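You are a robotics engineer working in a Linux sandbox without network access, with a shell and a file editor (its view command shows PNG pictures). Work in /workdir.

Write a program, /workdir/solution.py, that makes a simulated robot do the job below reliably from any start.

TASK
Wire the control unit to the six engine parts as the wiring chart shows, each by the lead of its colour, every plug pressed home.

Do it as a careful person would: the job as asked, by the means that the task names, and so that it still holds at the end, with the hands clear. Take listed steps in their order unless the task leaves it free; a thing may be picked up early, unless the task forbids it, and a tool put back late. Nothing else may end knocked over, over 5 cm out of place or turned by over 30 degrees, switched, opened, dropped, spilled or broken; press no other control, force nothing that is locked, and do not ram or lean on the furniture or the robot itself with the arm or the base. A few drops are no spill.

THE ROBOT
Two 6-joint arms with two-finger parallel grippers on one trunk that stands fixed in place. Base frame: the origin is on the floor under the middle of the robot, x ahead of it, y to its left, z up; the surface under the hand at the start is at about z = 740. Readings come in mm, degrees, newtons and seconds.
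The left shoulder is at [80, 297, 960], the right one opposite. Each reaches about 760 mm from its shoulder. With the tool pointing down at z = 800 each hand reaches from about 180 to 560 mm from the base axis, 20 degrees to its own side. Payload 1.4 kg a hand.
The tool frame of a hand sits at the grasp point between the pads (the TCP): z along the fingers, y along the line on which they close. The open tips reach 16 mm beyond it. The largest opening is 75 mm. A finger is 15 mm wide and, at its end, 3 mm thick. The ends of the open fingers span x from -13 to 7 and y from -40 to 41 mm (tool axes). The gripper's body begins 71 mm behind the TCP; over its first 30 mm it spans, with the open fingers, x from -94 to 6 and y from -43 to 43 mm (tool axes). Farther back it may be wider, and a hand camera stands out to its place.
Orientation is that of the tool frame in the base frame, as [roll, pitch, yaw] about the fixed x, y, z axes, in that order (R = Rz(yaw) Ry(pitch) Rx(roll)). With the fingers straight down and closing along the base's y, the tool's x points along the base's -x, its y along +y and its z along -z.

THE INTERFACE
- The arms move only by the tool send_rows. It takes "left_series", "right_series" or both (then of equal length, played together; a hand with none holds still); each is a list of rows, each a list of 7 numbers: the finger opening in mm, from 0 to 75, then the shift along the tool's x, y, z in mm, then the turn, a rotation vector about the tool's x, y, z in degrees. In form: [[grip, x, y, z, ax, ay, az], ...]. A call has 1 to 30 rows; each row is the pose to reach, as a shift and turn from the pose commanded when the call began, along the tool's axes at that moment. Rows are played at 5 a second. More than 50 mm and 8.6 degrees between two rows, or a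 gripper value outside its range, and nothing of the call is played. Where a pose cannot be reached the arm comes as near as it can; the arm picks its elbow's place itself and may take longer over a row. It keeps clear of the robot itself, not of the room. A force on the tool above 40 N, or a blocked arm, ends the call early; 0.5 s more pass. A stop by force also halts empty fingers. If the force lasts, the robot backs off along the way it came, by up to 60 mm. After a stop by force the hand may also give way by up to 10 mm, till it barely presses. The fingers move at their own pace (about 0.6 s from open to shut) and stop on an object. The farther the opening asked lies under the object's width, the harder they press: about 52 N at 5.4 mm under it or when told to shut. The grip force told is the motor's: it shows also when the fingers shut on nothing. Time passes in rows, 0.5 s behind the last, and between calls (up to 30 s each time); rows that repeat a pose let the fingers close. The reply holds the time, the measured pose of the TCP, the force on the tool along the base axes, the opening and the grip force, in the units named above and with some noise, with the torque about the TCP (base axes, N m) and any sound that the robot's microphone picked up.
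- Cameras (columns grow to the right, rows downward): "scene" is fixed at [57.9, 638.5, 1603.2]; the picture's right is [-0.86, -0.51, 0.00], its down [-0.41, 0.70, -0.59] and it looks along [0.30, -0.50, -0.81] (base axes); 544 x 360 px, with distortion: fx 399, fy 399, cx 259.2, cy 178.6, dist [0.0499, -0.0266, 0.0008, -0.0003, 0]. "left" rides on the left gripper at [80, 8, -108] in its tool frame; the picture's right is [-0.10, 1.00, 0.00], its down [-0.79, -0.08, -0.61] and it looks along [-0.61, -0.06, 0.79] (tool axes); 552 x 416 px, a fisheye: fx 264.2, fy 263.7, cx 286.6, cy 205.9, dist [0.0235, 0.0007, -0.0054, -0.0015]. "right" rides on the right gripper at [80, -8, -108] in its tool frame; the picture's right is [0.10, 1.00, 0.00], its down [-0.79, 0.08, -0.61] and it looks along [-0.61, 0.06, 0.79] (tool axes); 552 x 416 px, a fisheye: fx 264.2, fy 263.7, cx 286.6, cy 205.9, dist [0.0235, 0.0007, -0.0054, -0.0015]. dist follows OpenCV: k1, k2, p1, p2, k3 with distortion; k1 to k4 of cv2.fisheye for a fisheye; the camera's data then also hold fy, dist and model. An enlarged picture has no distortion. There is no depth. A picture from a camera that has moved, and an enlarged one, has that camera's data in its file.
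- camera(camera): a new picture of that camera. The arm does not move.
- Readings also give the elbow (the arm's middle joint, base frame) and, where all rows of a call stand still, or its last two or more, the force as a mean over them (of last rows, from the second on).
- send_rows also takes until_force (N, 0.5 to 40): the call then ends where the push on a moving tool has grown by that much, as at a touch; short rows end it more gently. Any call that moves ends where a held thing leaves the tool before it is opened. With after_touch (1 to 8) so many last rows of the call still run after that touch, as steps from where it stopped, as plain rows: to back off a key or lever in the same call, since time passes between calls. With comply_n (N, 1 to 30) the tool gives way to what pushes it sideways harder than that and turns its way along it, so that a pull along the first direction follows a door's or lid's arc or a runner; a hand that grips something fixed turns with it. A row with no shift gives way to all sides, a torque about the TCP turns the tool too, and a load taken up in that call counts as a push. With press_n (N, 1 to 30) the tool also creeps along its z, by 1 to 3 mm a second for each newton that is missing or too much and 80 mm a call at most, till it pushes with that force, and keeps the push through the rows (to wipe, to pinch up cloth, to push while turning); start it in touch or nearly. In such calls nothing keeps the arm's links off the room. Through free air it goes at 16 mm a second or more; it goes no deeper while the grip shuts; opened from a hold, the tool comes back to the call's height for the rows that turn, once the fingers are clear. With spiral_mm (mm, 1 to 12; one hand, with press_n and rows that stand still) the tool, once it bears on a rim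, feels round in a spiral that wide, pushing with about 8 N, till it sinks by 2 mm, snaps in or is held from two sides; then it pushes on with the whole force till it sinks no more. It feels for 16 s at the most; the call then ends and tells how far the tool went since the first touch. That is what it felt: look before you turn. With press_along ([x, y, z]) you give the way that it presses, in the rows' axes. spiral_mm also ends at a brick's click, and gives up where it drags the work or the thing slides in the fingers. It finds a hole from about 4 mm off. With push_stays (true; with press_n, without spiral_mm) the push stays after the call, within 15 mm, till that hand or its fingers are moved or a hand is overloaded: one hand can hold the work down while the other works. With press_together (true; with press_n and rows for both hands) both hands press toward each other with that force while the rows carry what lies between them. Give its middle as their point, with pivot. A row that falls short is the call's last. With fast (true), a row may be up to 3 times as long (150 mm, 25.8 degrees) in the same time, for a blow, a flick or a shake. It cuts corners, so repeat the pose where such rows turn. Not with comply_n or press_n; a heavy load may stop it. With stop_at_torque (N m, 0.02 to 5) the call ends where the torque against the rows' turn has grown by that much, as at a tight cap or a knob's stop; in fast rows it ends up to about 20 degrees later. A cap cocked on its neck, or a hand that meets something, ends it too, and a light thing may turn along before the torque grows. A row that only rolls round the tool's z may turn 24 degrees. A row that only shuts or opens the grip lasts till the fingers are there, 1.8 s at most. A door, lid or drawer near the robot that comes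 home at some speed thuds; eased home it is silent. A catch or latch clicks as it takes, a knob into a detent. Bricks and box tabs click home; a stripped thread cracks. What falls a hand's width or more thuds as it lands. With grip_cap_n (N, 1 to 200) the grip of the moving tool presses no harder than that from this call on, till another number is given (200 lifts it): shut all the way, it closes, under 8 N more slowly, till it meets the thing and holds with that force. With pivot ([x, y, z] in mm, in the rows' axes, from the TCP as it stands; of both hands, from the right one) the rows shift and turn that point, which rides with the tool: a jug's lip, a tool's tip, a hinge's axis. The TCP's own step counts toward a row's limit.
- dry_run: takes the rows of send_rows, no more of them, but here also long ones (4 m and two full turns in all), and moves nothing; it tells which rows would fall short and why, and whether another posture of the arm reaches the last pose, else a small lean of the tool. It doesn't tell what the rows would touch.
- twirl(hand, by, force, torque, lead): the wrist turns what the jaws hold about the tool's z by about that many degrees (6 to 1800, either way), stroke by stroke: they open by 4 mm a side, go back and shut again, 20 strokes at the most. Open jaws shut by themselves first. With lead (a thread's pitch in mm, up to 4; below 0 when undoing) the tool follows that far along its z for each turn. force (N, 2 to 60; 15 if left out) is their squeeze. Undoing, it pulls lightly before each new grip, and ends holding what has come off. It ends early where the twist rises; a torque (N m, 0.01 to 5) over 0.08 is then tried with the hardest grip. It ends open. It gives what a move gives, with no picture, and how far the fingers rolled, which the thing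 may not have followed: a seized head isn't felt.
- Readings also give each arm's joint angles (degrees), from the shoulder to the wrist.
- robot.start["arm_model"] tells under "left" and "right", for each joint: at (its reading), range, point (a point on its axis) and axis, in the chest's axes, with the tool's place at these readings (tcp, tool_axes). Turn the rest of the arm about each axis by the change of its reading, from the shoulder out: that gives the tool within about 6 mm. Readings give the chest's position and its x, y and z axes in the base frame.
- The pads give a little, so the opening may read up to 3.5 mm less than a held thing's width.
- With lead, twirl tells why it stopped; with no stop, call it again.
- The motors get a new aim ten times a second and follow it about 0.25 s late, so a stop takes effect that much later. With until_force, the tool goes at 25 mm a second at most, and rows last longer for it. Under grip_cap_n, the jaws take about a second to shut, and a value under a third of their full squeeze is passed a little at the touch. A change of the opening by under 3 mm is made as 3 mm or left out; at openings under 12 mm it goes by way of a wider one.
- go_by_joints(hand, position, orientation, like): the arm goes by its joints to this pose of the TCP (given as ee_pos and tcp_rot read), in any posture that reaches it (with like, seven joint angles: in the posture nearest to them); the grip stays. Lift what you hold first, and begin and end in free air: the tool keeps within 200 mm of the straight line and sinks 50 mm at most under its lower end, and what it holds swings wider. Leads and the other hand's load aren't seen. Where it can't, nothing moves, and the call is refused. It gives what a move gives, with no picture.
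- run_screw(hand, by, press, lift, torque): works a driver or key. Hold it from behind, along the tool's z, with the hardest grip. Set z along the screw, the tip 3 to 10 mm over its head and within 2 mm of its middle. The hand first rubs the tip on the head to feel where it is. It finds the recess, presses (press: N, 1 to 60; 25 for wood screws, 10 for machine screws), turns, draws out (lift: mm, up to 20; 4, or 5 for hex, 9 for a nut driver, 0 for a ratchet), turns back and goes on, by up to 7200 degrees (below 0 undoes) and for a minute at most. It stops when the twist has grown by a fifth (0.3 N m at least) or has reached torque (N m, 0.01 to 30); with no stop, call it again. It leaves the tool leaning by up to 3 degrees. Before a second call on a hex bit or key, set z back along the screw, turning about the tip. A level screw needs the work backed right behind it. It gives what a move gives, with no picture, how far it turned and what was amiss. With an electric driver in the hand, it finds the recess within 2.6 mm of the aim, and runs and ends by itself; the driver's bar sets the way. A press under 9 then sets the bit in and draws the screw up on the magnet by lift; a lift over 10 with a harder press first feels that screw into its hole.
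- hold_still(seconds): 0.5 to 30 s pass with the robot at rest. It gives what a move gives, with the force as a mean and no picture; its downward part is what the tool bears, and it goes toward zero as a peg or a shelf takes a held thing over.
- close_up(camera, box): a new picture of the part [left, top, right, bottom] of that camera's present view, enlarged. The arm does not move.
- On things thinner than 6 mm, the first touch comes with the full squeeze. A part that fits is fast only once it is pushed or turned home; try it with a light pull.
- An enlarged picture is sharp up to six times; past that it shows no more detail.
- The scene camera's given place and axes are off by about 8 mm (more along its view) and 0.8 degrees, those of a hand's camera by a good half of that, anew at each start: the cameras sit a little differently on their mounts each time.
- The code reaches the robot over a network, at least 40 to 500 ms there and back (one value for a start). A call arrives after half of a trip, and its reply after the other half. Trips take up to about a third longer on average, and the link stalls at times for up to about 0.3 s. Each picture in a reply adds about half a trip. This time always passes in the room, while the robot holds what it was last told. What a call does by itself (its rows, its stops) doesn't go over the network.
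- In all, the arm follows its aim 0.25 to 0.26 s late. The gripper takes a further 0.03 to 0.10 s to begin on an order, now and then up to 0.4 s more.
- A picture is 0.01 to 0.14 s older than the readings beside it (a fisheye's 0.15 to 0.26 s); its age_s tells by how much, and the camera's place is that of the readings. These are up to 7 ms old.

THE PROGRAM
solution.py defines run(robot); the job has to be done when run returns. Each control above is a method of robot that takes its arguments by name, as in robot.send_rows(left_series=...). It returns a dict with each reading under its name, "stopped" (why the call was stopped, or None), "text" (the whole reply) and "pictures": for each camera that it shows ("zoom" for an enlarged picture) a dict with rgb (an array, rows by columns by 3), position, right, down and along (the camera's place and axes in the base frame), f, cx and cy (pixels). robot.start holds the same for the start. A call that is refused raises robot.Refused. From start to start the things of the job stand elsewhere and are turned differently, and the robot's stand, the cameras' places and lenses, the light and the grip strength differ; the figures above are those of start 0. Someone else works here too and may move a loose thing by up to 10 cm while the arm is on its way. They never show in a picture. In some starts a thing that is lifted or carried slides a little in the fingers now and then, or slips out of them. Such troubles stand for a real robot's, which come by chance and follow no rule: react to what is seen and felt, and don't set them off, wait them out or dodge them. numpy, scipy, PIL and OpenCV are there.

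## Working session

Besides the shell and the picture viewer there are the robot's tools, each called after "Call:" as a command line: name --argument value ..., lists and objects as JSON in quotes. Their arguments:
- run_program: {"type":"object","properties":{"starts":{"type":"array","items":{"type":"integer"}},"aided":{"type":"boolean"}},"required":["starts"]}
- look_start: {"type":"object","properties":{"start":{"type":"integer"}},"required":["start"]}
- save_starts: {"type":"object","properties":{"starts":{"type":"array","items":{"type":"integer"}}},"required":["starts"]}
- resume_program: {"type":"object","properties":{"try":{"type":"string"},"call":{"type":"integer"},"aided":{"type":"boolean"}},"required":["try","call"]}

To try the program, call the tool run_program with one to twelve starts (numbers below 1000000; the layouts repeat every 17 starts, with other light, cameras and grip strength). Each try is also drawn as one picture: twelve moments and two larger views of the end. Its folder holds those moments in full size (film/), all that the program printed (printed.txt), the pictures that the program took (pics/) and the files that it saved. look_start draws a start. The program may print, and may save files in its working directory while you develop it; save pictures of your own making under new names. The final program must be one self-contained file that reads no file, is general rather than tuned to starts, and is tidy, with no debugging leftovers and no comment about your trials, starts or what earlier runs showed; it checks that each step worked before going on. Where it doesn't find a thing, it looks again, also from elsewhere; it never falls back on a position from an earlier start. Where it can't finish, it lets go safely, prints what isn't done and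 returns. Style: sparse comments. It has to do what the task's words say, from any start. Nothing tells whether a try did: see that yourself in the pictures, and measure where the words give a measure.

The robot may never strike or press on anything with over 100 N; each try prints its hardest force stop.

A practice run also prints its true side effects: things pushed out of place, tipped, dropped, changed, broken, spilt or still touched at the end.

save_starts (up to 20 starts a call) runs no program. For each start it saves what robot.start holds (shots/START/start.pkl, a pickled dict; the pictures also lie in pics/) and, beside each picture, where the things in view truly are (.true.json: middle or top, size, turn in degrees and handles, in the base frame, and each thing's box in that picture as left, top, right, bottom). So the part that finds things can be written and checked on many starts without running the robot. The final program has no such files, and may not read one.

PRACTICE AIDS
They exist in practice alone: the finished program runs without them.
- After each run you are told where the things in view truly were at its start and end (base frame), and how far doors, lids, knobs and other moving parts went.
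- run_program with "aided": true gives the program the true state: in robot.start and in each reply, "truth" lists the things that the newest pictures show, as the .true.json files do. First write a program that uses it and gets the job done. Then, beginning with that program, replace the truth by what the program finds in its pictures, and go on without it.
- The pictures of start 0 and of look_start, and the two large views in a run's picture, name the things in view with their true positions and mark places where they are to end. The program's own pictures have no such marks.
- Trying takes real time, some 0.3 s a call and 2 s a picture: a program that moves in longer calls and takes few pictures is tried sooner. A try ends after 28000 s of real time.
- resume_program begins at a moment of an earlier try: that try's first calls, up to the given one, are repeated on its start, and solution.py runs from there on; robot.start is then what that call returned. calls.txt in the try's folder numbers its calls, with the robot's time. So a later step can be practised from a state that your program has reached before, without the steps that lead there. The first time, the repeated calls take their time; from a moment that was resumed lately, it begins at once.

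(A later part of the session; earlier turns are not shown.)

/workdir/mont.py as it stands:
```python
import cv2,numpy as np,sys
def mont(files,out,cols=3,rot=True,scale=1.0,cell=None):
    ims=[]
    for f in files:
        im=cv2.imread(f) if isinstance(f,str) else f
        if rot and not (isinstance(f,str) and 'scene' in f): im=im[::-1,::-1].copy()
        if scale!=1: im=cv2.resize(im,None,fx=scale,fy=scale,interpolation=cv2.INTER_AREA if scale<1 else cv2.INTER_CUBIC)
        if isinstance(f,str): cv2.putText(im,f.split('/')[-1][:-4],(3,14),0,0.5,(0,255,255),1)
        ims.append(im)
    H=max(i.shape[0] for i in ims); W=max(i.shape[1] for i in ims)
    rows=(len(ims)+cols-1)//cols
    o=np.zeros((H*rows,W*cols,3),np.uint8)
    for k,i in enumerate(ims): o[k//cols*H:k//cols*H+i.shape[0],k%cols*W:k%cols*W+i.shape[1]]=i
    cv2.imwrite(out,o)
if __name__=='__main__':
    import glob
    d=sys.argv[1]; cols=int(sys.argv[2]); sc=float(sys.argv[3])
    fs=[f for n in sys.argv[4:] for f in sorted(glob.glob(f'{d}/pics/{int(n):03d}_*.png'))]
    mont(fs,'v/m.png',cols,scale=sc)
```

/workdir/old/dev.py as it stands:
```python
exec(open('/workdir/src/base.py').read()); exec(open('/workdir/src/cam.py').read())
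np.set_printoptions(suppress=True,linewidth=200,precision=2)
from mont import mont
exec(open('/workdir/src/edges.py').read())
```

```bash
cd /workdir; cat src/g_find.py src/h_plan.py src/j_job.py
```

```text
# ---------------------------------------------------------------- finding loose plugs

CELL = 2.
CELLS = np.moveaxis(np.mgrid[150:620:CELL, -520:720:CELL], 0, -1)


def cell_of(place):
    return tuple(((place[:2] - CELLS[0, 0]) / CELL).astype(int).clip(0, np.array(CELLS.shape[:2]) - 1))


def disc(radius):
    r = int(radius / CELL + 1)
    weights = ramp(norm(np.moveaxis(np.mgrid[-r:r + 1, -r:r + 1], 0, -1)) * CELL, radius + 1, radius - 1)
    return (weights / weights.sum()).astype(np.float32)


class Overview:
    """A wide picture laid flat on the table."""

    def __init__(self, view, room):
        self.view = view
        camera = view.pose
        points = np.dstack([CELLS, np.full(CELLS.shape[:2], TABLE + 7)])
        inside = apply(inv(camera), points)
        self.rgb = sample(view.rgb, view.project(inside))
        coarse, eye = apply(inv(room.bench), points[::2, ::2]), apply(inv(room.bench), camera[:3, 3])
        seen = view.sees(inside[::2, ::2], 3.) & (norm(inside[::2, ::2]) < 620) & (coarse[..., 0] < 10)
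        for plug in room.seated_plugs():
            seen &= ~hidden(coarse - plug[:3, 3], eye - plug[:3, 3], BODY_SOLID, 3.)
        self.seen = seen.repeat(2, 0).repeat(2, 1)[:CELLS.shape[0], :CELLS.shape[1]]

    def shows(self, place):
        return self.seen[cell_of(place)]

    def blobs(self, colour):
        """Plug-sized patches of a colour: how full each is, and where."""
        mask = (likeness(self.rgb, colour) * self.seen).astype(np.float32)
        full = cv2.filter2D(mask, -1, disc(10)) - .6 * np.maximum(cv2.filter2D(mask, -1, disc(34)) - .3, 0)
        full = cv2.GaussianBlur(full, (0, 0), 1.5)
        rows, columns = np.nonzero((full == cv2.dilate(full, np.ones((15, 15), np.uint8))) & (full > .36))
        return sorted(((full[r, c], np.r_[CELLS[r, c], TABLE + 7]) for r, c in zip(rows, columns)), key=lambda blob: -blob[0])


def upright(T):
    """The same plug, with whichever face is up taken as its top."""
    return T if T[2, 2] >= 0 else T @ frame(turn(X * np.pi))


class Plug:
    """A loose plug as seen in an enlarged picture."""

    def __init__(self, arm, point, colour, reach):
        camera = arm.pose @ arm.mount
        self.colour, self.view = colour, arm.zoom(apply(inv(camera), point), 36 + reach)
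        fits = []
        for on_edge, (score, T) in enumerate(match_lying(self.view, point, colour, reach)):
            fit, share = fit_plug(self.view, inv(camera) @ T, colour, [6, 6, 6, .01, .02, .1])
            fits.append((score, share, on_edge, camera @ fit))
        self.score, self.share, self.on_edge, fit = max(fits, key=lambda fit: fit[0] + fit[1])
        self.pose = lying(on_table(camera, apply(inv(camera), fit[:3, 3]), 10 if self.on_edge else 7), heading_of(fit))
        self.place = self.pose[:3, 3]
        self.found = self.score > .25 and self.share > .4
        log('inspect', colour, [(f[0], f[1]) for f in fits], fit[:3, 3], Rotation.from_matrix(fit[:3, :3]).as_euler('xyz', degrees=True))


# ---------------------------------------------------------------- choosing grasps

OPENING = 34.
NOSE = X * 20
CABLE_REACH = 390.


def grasp_of(tilt, reverse=False, lean=0., along=-1.5):
    """The tool's pose in the frame of a plug that lies on the table."""
    R = turn(X * lean) @ tool_axes(np.pi * reverse, tilt)
    tips = np.array([(x, y, 16) for x in (7, -4.3) for y in (-OPENING / 2, OPENING / 2)]) @ R.T
    middle = R @ (0, 0, 9.)
    return frame(R, (along - middle[0], -middle[1], 1.2 - BODY[2] - tips[:, 2].min()))


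class Grasp:
    def __init__(self, tilt, reverse, lean):
        self.reverse = reverse
        self.tool = grasp_of(tilt * DEG, reverse, lean * DEG)
        self.held = inv(shifted(grasp_of(tilt * DEG, reverse), Z * abs(lean) / 6))
        self.cost = abs(tilt - 31) / 8 + abs(lean) / 8
        self.name = tilt, reverse, lean


GRASPS = sorted((Grasp(tilt, reverse, lean) for tilt in (31, 38, 23, 12) for reverse in (False, True) for lean in (0, 10, -10, 20, -20)),
                key=lambda grasp: grasp.cost)


class Planner:
    def __init__(self, room, arms):
        self.room, self.arms = room, arms

    def free_sockets(self, colour):
        return [name for name in CHART[colour] if name not in self.room.seated]

    def reaches(self, arm, T, margin=4.):
        return min(arm.room(arm.solve(shifted(T, Z * rise))) for rise in (0, 45)) > margin * DEG

    def serves(self, arm, name, held):
        """Whether the arm can press a plug held like this into that socket."""
        T = self.room.socket(name) @ inv(held)
        q = arm.solve(T)
        pressing = arm.leaning(q, apply(held, NOSE), self.room.bench[:3, 0] * 33)
        return arm.room(q) > 6 * DEG and arm.room(pressing) > -4 * DEG and self.room.clearance(T, OPENING) > 1

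    def options(self, plug):
        """Ways to take a plug: their cost, the arm, the grasp and the socket, or None to lay it down anew."""
        for arm in self.arms:
            for grasp in GRASPS:
                T = plug.pose @ grasp.tool
                if not self.reaches(arm, T):
                    continue
                gap = self.room.clearance(T, OPENING)
                if gap < 2:
                    continue
                cost = grasp.cost + 3 * ramp(gap, 10, 2) + 2 * ramp(arm.room(arm.solve(T)), 15 * DEG, 0)
                for name in self.free_sockets(plug.colour):
                    if not grasp.reverse and self.serves(arm, name, grasp.held):
                        socket = self.room.socket(name)
                        stretch = ramp(arm.room(arm.solve(socket @ inv(grasp.held))), 25 * DEG, 0)
                        yield cost + norm(socket[:3, 3] - plug.place) / 300 + 2 * stretch, arm, grasp, name
                yield cost + 10 + grasp.reverse, arm, grasp, None

    def resting_place(self, arm, plug, held, clear):
        """Where this arm should lay a plug so that it can be taken straight to a socket; clear gives the room at a place."""
        usual, bench = GRASPS[0], self.room.bench
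        servers = [other for other in self.arms if any(self.serves(other, name, grasp.held) for grasp in GRASPS[:8]
                                                       for name in self.free_sockets(plug.colour) if not grasp.reverse)]
        anchors = [apply(bench, (-60, SOCKETS[name], 0)) for name in CHART[plug.colour] if name in self.room.seated]
        goal = np.mean([self.room.socket(name)[:3, 3] for name in self.free_sockets(plug.colour)], 0)
        choices = []
        for place in apply(bench, np.mgrid[-215:-80:15, -450:451:15, 0:1].reshape(3, -1).T):
            cost = 4 * ramp(clear(place), 40, 12) + norm(place - plug.place) / 400 + norm(place - goal) / 400
            choices += [(cost + abs(heading) / 40, lying(place, heading * DEG)) for heading in (0, 25, -25, 50, -50, 80, -80)]
        for _, T in sorted(choices, key=lambda choice: choice[0]):
            if (all(norm(apply(T, -40 * X) - anchor) < CABLE_REACH - 60 for anchor in anchors) and self.reaches(arm, T @ inv(held))
                    and any(all(self.reaches(other, T @ frame(turn(Z * swing * DEG)) @ usual.tool) for swing in (0, 30, -30)) for other in servers)
                    and self.room.clearance(T @ inv(held), OPENING) > 10):
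                return T
        raise Trouble(f'no place to lay the {plug.colour} plug')


# ---------------------------------------------------------------- the job

class Job:
    def __init__(self, robot):
        self.robot = robot
        self.arms = [Arm(robot, name) for name in ('left', 'right')]
        self.calibration = Calibration(self.arms)
        self.room = Room(self.calibration)
        self.planner = Planner(self.room, self.arms)
        self.parked, self.active = set(), None
        self.places = {colour: [] for colour in CHART}
        self.clutter = np.zeros(CELLS.shape[:2], np.float32)
        self.failures = {colour: 0 for colour in CHART}
        self.tried = []

    def travel(self, arm, goal, grip=None, height=85.):
        for other in self.arms:
            if other is not arm and other not in self.parked:
                self.park(other)
        self.parked.discard(arm)
        self.active = arm
        if arm.room(arm.solve(goal)) < 0:
            raise Trouble(f'the {arm.name} arm cannot reach that far')
        arm.follow(self.room.route(arm, goal, max(arm.width, grip or 0), height), grip, rest=1)
        if not arm.synced and goal[2, 3] > TABLE + 120:
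            arm.sync()

    def park(self, arm):
        goal = frame(tool_axes(25 * DEG * arm.side, 12 * DEG), (290, 440 * arm.side, 1010))
        arm.follow(self.room.route(arm, goal, arm.width, 150))
        self.parked.add(arm)

    def sight(self, arm, slack):
        view = arm.look()
        if not self.calibration.count(arm):
            T, information, share = search_bench(view) or (None, None, 0)
        else:
            T = fit_bench(view, inv(view.pose) @ self.room.bench, self.room.seated_plugs(), slack)[0]
            T, information, share = fit_bench(view, T, self.room.seated_plugs(), 4)
        if share > .45:
            if self.room.bench is not None: log('sight', share, difference(self.room.bench, view.pose @ T) / (1, 1, 1, DEG, DEG, DEG))
            self.calibration.add(view, T, information)
        return share

    def calibrate(self, arm):
        s = arm.side
        self.travel(arm, frame(tool_axes(0, 38 * DEG), (350, 50 + 100 * s, 945)), 75)
        self.sight(arm, 20)
        place, share = fit_fingers(arm.zoom(apply(inv(arm.mount), (0, 0, 5)), 55))
        self.calibration.fingers[arm] = place
        for p, heading, tilt, slack in (((-180, 200 * s, 150), 0, 42, 20), ((-130, -30 * s, 120), 45, 40, 12), ((-130, 30 * s, 120), -45, 40, 8), ((-100, 110 * s, 180), 0, 15, 8)):
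            p = apply(self.room.bench, p) - Y * (self.room.bench[1, 3] - 150 * s) * .5
            self.travel(arm, frame(tool_axes(heading * DEG, tilt * DEG), p))
            self.sight(arm, slack)

    def overview(self, y, back=235.):
        """Looks down on the table round this y and notes where the plugs seem to be."""
        arm = self.active if y * self.active.side > -70 else self.arms[int(y < 0)]
        self.travel(arm, frame(tool_axes(0, 14 * DEG), (self.room.bench[0, 3] - back, y, 990)), 75)
        over = Overview(arm.look(), self.room)
        self.clutter[over.seen] = 1 - likeness(over.rgb, 'wood')[over.seen]
        for colour in CHART:
            unseen = [blob for blob in self.places[colour] if not over.shows(blob[1])]
            self.places[colour] = sorted(unseen + over.blobs(colour), key=lambda blob: -blob[0])
        return arm, over

    def locate(self, colour):
        """The loose plugs of a colour."""
        wanted, plugs = len(self.planner.free_sockets(colour)), []
        ends = [self.room.socket(name)[1, 3] for name in CHART[colour] if name in self.room.seated]
        guess = np.mean([blob[1][1] for blob in self.places[colour][:wanted]] or ends or [100])
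        for shift, back in ((0, 235), (None, 200), (-220, 235), (220, 235), (-440, 200), (440, 200)):
            others = [blob[1][1] for blob in self.places[colour] if all(norm(blob[1] - plug.place) > 20 for plug in plugs)]
            arm, over = self.overview(np.clip(guess + shift if shift is not None else (others or [guess])[0], -400, 520), back)
            blobs = [blob for blob in over.blobs(colour) if all(norm(blob[1] - plug.place) > 20 for plug in plugs)]
            log('blobs', colour, blobs[:4])
            for full, point in blobs[:wanted + 1]:
                if len(plugs) < wanted and norm(point - over.view.pose[:3, 3]) < 480:
                    plug = Plug(arm, point, colour, 12)
                    if plug.found and all(norm(plug.place - other.place) > 15 for other in plugs):
                        plugs.append(plug)
            if len(plugs) == wanted or plugs and shift is None:
                break
        if not plugs:
            raise Trouble(f'no loose {colour} plug in sight')
        return plugs

    def clear_around(self, place):
        return self.gaps[cell_of(place)]

    def pick(self, arm, plug, grasp):
        """Takes a plug; returns its pose in the tool frame."""
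        self.travel(arm, shifted(plug.pose @ grasp.tool, Z * 45), OPENING)
        for rise, reach in ((18, 12), (0, 6)):
            plug = Plug(arm, plug.place, plug.colour, reach)
            if not plug.found:
                raise Trouble(f'the {plug.colour} plug is no longer there')
            goal = shifted(plug.pose @ grasp.tool, Z * rise)
            arm.glide(goal, stride=7 if rise else 4)
        log('down', difference(plug.pose, arm.pose @ inv(grasp.tool)) / (1, 1, 1, DEG, DEG, DEG), arm.force)
        arm.set_grip(0)
        log('grip', arm.width)
        if not 17.5 < arm.width < 20.3:
            raise Trouble(f'the {plug.colour} plug is not held squarely')
        arm.glide(shifted(goal, Z * 40), stride=7)
        return self.held(arm, arm.zoom(apply(inv(arm.mount), grasp.held[:3, 3]), 40), plug.colour, grasp.held)

    def held(self, arm, view, colour, held):
        T = inv(arm.mount) @ held
        score, start = Patch(view, T[:3, 3], colour).match(T, 6)
        fit, share = fit_plug(view, start, colour, [8, .7, 8, .02, .1, .02], 2, T)
        log('held', score, share, difference(T, fit) / (1, 1, 1, DEG, DEG, DEG))
        return arm.mount @ fit

    def lay_down(self, arm, plug, held):
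        self.gaps = CELL * cv2.distanceTransform((cv2.blur(self.clutter, (2, 2)) < .6).astype(np.uint8), cv2.DIST_L2, 3)
        T = self.planner.resting_place(arm, plug, held, self.clear_around)
        log('lay', T[:3, 3], heading_of(T) / DEG)
        goal = T @ inv(held)
        self.travel(arm, shifted(goal, Z * 30), height=65)
        arm.glide(shifted(goal, Z * .5), stride=6)
        self.let_go(arm)
        self.places[plug.colour] = [(1., T[:3, 3])]

    def let_go(self, arm):
        arm.set_grip(OPENING)
        arm.glide(shifted(arm.pose, Z * 45 - X * 12), stride=7)

    def measure(self, arm, colour, name, held, socket):
        """The plug's pose in the tool frame and the socket's place, from one enlarged picture."""
        camera, mouth = arm.pose @ arm.mount, frame(p=Y * SOCKETS[name])
        view = arm.zoom((apply(inv(camera) @ socket, Z * 4) + apply(inv(arm.mount), held[:3, 3])) / 2, 42)
        held = self.held(arm, view, colour, held)
        bench = socket @ inv(mouth)
        T, _, share = fit_bench(view, inv(camera) @ bench, self.room.seated_plugs() + [inv(bench) @ arm.pose @ held], 2.5)
        log('bench', share, difference(socket, camera @ T @ mouth) / (1, 1, 1, DEG, DEG, DEG))
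        socket = frame(socket[:3, :3], (camera @ T @ mouth)[:3, 3])
        error = difference(socket, arm.pose @ held @ frame(p=X * NOSE_TIP))
        log('nose', error / (1, 1, 1, DEG, DEG, DEG), arm.force)
        return held, socket, error

    def press(self, arm, held, forces):
        """Presses along the socket with these forces, one a row."""
        q, way = arm.q.copy(), self.room.bench[:3, 0]
        aims = [arm.leaning(q, apply(held, NOSE), way * force) for force in forces]
        before = arm.pose
        reply = arm.play(arm.steps(arm.aim, aims[0], 30) + aims[1:])
        log('press', max(forces), arm.pose[:3, 3] - before[:3, 3], arm.force, reply.get('heard'))
        return reply

    def insert(self, arm, colour, name, held):
        self.travel(arm, self.room.socket(name, 55) @ inv(held))
        self.sight(arm, 5)
        socket = self.room.bench @ frame(p=Y * SOCKETS[name])

        def advance(gap, stride):
            arm.glide(socket @ frame(p=-X * (NOSE_TIP + gap)) @ inv(held), stride=stride)

        for attempt in range(5):
            for gap in (24, 12, 4) if not attempt else (10, 4):
                held, socket, error = self.measure(arm, colour, name, held, socket)
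                advance(gap, 3)
            held, socket, error = self.measure(arm, colour, name, held, socket)
            if np.abs(error[1:3]).max() < 1.6:
                advance(-1, 2)
                self.press(arm, held, [1, 2, 3, 4, 5, 5])
                held, socket, error = self.measure(arm, colour, name, held, socket)
                if np.abs(error[1:3]).max() < 1.3 and error[0] > 1.5:
                    top = min(28 + 2 * attempt, 34)
                    reply = self.press(arm, held, np.r_[np.linspace(7, top, 7), [top] * 3, np.linspace(top, 0, 8)[1:], -1, -2, -2, -1, 0])
                    held, socket, error = self.measure(arm, colour, name, held, socket)
                    if 'snap' in str(reply.get('heard')):
                        self.room.seated[name] = colour
                        self.let_go(arm)
                        return
                self.press(arm, held, [3, 1, 0])
            advance(20, 5)
        raise Trouble(f'the {colour} plug does not go into {name}')

    def advance(self, colour):
        options = []
        for plug in self.locate(colour):
            for cost, arm, grasp, name in self.planner.options(plug):
                repeats = sum(norm(place - plug.place) < 15 and (1 + (a is arm and g is grasp)) for place, a, g in self.tried)
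                options.append((cost + 2 * repeats, plug, arm, grasp, name))
        if not options:
            raise Trouble(f'no way to take the {colour} plug')
        cost, plug, arm, grasp, name = min(options, key=lambda option: option[0])
        log('PLAN', colour, plug.place, heading_of(plug.pose) / DEG, arm.name, grasp.name, name, cost)
        self.tried.append((plug.place, arm, grasp))
        held = self.pick(arm, plug, grasp)
        if name is None:
            self.lay_down(arm, plug, held)
        else:
            self.insert(arm, colour, name, held)
            log('SEATED', name)

    def recover(self):
        arm = self.active
        if arm.grip == 0 and arm.pose[2, 3] > TABLE + 30 and arm.width > 3:
            T = arm.pose
            if apply(inv(self.room.bench), T[:3, 3])[0] > -90:
                T = shifted(T, -X * 70)
                arm.glide(T, stride=7)
            arm.glide(shifted(T, Z * (TABLE + 22 - T[2, 3])), stride=7)
        if arm.pose[2, 3] < TABLE + 100:
            self.let_go(arm)

    def work(self):
        for arm in self.arms[::-1]:
            self.calibrate(arm)
        log('BENCH', self.room.bench[:3, 3])
        for y in (320, 0):
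            self.overview(y)
        order = sorted(CHART, key=lambda colour: -np.mean([blob[1][0] for blob in self.places[colour][:2]] or [0]))
        log('order', order)
        for _ in range(40):
            left = [colour for colour in order if self.planner.free_sockets(colour) and self.failures[colour] < 4]
            if not left:
                break
            colour = min(left, key=lambda colour: self.failures[colour] // 2)
            try:
                self.advance(colour)
            except Trouble as trouble:
                log('TROUBLE', trouble)
                self.failures[colour] += 1
                self.recover()
        for arm in self.arms:
            self.park(arm)
        print('seated', len(self.room.seated), self.failures)


def run(robot):
    Job(robot).work()
```

```bash
cd /workdir; cat src/z_dev.py dev.py build.sh last.sh; ls; ls runs; ls runs/016_start0 | head -30
```

```text
# ---- development wrapper
import pickle, traceback, glob, os, time as _time
_OUT = None
def _r(v):
    if isinstance(v, (float, np.floating)): return round(float(v), 2)
    if isinstance(v, (list, tuple)): return '(' + ' '.join(str(_r(x)) for x in v) + ')'
    return v
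def log(*a):
    if _OUT is not None:
        with np.printoptions(suppress=True, precision=2, linewidth=200):
            print(f'[{len(_REC.calls)}]', *[_r(v) for v in a], file=_OUT, flush=True)

def _strip(r):
    r = dict(r)
    r['pictures'] = {k: {a: b for a, b in p.items() if a != 'rgb'} for k, p in r.get('pictures', {}).items()}
    return r

def _load(d):
    start, calls = pickle.load(open(d + '/log.pkl', 'rb'))
    fs = sorted((f for f in glob.glob(d + '/pics/*.png') if '/000_' not in f), key=lambda f: int(f.split('/')[-1].split('_')[0]))
    todo = [p for c in calls if c[0] in ('camera', 'close_up') for p in c[2].get('pictures', {}).values() if 'file' not in p]
    for p, f in zip(todo, fs[len(fs) - len(todo):]): p['file'] = f
    return start, calls

class Recorder:
    def __init__(s, robot, start, past):
        s.robot, s.start, s.Refused, s.calls, s.past = robot, start, robot.Refused, [], past
    def __getattr__(s, name):
        def call(**kw):
            if len(s.calls) < len(s.past):
                c = s.past[len(s.calls)]
                assert c[0] == name, f'replay differs at {len(s.calls)}: {name} for {c[0]}'
                for k in ('left_series', 'right_series'):
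                    if k in kw or k in c[1]:
                        d = np.abs(np.subtract(kw[k][-1], c[1][k][-1])).max()
                        if d > .05: log('REPLAY DIFFERS', d)
                s.calls.append(c); r = dict(c[2])
                if 'refused' in r: raise s.Refused(r['refused'])
                r['pictures'] = {k: dict(p, rgb=cv2.imread(p['file'])[..., ::-1].copy()) for k, p in r['pictures'].items() if 'file' in p}
                return r
            try:
                r = getattr(s.robot, name)(**kw)
            except s.Refused as e:
                s.calls.append((name, kw, {'refused': str(e)})); raise
            s.calls.append((name, kw, _strip(r)))
            return r
        return call

_run = run
def run(robot):
    global _OUT, _REC
    start, past = robot.start, []
    if robot.start['time_s'] > 0:
        d, n = open('/workdir/resume.txt').read().split()
        start, past = _load('/workdir/runs/' + d); past = past[:int(n)]
    _OUT = open('out.txt', 'w'); _REC = Recorder(robot, start, past)
    t = _time.process_time()
    try:
        _run(_REC)
    except Exception:
        print(traceback.format_exc()[-400:]); traceback.print_exc(file=_OUT)
    finally:
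        log('cpu', _time.process_time() - t)
        pickle.dump((start, _REC.calls), open('log.pkl', 'wb')); _OUT.close()
import glob,pickle,json,os,sys,time
for _f in sorted(glob.glob('/workdir/src/[a-y]_*.py')): exec(compile(open(_f).read(),_f,'exec'))
np.set_printoptions(suppress=True,linewidth=200,precision=2)
from mont import mont
class Fake:
    def __init__(s,start): s.start=start
def start_of(n): return pickle.load(open(f'/workdir/shots/{n}/start.pkl','rb'))
def draw(view,pts,col=(255,0,255),im=None,r=18):
    if im is None: im=np.clip(view.rgb[...,::-1],0,255).astype(np.uint8).copy()
    for u in view.project(pts):
        if np.abs(u).max()<3000: cv2.circle(im,(int(u[0]*16),int(u[1]*16)),r,col,-1,cv2.LINE_AA,4)
    return im
def eul(T): return Rotation.from_matrix(T[:3,:3]).as_euler('xyz',degrees=True)
def label(im,t):
    im=im[::-1,::-1].copy(); cv2.putText(im,str(t),(4,18),0,.6,(0,255,255),2); return im
def log(*a): print(*[round(float(v), 2) if isinstance(v, (float, np.floating)) else v for v in a])
_z=open('/workdir/src/z_dev.py').read(); exec(_z[_z.index('def _load'):_z.index('class Recorder')]); exec(_z[_z.index('def _r('):_z.index('def log')])
def log(*a): print(*[_r(v) for v in a])
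def load(d):
    d=glob.glob(f'/workdir/runs/{d}')[0]; return (d,*_load(d))
def picture(d,i,calls):
    (k,p),=calls[i][2]['pictures'].items(); p=dict(p); p['rgb']=cv2.imread(p['file'])[...,::-1].copy(); return k,p
class Replay:
    class Refused(Exception): pass
    class End(BaseException): pass
    def __init__(s,d,stop=None): s.d,s.start,s.calls=load(d); s.i=0; s.stop=stop or len(s.calls)
    def __getattr__(s,name):
        def call(**kw):
            if s.i>=s.stop or s.calls[s.i][0]!=name: raise s.End(f'{s.i} {name}')
            r=dict(s.calls[s.i][2])
            if r.get('pictures') and name in('camera','close_up'): k,p=picture(s.d,s.i,s.calls); r['pictures']={k:p}
            s.i+=1
            if 'refused' in r: raise s.Refused(r['refused'])
            return r
        return call

def views(d):
    d,start,calls=load(d); rb=Fake(start); arms={h:Arm(rb,h) for h in('left','right')}
    def gen():
        for i,(n,kw,r) in enumerate(calls):
            if n in('camera','close_up'): yield i,View(picture(d,i,calls)[1],arms[kw['camera']])
            elif 'left_width' in r:
                for a in arms.values(): a.read(r)
    return arms,gen()
def truth(s):
    out={}
    for c in('left','right','scene'):
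        j=json.load(open(f'/workdir/shots/{s}/pics/000_{c}.true.json'))
        for t in (j if isinstance(j,list) else j['things']):
            if 'plug' in t['name']: out[(t['name'].split()[0],*np.round(t['centre'][:2]))]=t
    return [(k[0],np.array(t['centre']),t) for k,t in out.items()]
def moves(d):
    """yield arm, list of row aims, q before, q after, reply, kw (assumes no resync)"""
    d,start,calls=load(d); rb=Fake(start); arms={h:Arm(rb,h) for h in('left','right')}
    for i,(n,kw,r) in enumerate(calls):
        if n=='go_by_joints' and 'refused' not in r:
            a=arms[kw['hand']]; a.aim=a.inverse(frame(Rotation.from_euler('xyz',kw['orientation'],degrees=True).as_matrix(),kw['position'])); a.read(r)
        if n!='send_rows' or 'refused' in r: continue
        for h,a in arms.items():
            q0=a.q.copy(); a.read(r)
            if h+'_series' in kw:
                S=a.forward(a.aim); aims=[a.aim]+[a.inverse(nudged(S,np.array(row[1:])*(1,1,1,DEG,DEG,DEG))) for row in kw[h+'_series']]; a.aim=aims[-1]
                yield i,a,aims,q0,a.q.copy(),r,kw
                if r['stopped']: a.aim=a.q.copy()
def replay(d,stop,extra=None,hook=None):
    """runs the program on a recorded try up to a call; returns nothing, use hooks"""
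    g=globals()
    if extra: exec(compile(open(extra).read(),extra,'exec'),g)
    if hook: hook(g)
    rb=Replay(d,stop); g['RB']=rb
    try: g['run'](rb)
    except Replay.End as e: pass
def show_fit(view,T,edges,colour,reach=4,crop=None,scale=1):
    im=np.clip(view.rgb[...,::-1],0,255).astype(np.uint8)
    im=cv2.resize(im,None,fx=scale,fy=scale,interpolation=cv2.INTER_CUBIC)
    if len(edges):
      uv,n,steps,st=edge_profiles(view,T,edges,reach,colour)
      for u,nn,s in zip(uv,n,st):
        u=(u+.5)*scale-.5
        cv2.circle(im,(int(u[0]*16),int(u[1]*16)),22,(0,255,0) if s.max()>.02 and abs(steps[s.argmax()])<1.5 else (0,0,255),-1,cv2.LINE_AA,4)
    if crop is not None:
        c=((view.project(apply(T,edges[:,:3]).mean(0))+.5)*scale).astype(int); im=np.pad(im,((crop,crop),(crop,crop),(0,0)))[c[1]:c[1]+2*crop,c[0]:c[0]+2*crop]
    return im
#!/bin/bash
# usage: build.sh [extra file]  -> dev build
cd /workdir; cat src/[a-y]_*.py $1 src/z_dev.py > solution.py; python3 -m py_compile solution.py && wc -l solution.py
#!/bin/bash
# last.sh N cols scale : montage of the last N pictures of the newest run
cd /workdir; d=$(ls -dt runs/* | head -1); python3 mont.py $d ${2:-3} ${3:-0.7} $(ls $d/pics/*.png | grep -v "/000_" | sort -V | tail -$1 | sed 's/.*\/\([0-9]*\)_.*/\1/' | sed 's/^0*//')
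__pycache__
ba.pkl
build.sh
dev.py
exp
last.sh
mont.py
old
pics
resume.txt
runs
shots
solution.py
src
start0
t1.py
t10.py
t11.py
t12.py
t13.py
t14.py
t15.py
t16.py
t17.py
t18.py
t19.py
t2.py
t3.py
t4.py
t5.py
t6.py
t7.py
t8.py
t9.py
v
002_start1
003_start0
005_start0
005_start16
006_start0
007_start1
007_start11
007_start2
007_start3
007_start5
007_start8
008_start3
009_start3
010_start3
011_start0
012_start0
013_start0
014_start0
015_start0
016_start0
calls.txt
film
film.png
log.pkl
out.txt
pics
printed.txt
solution.py
```

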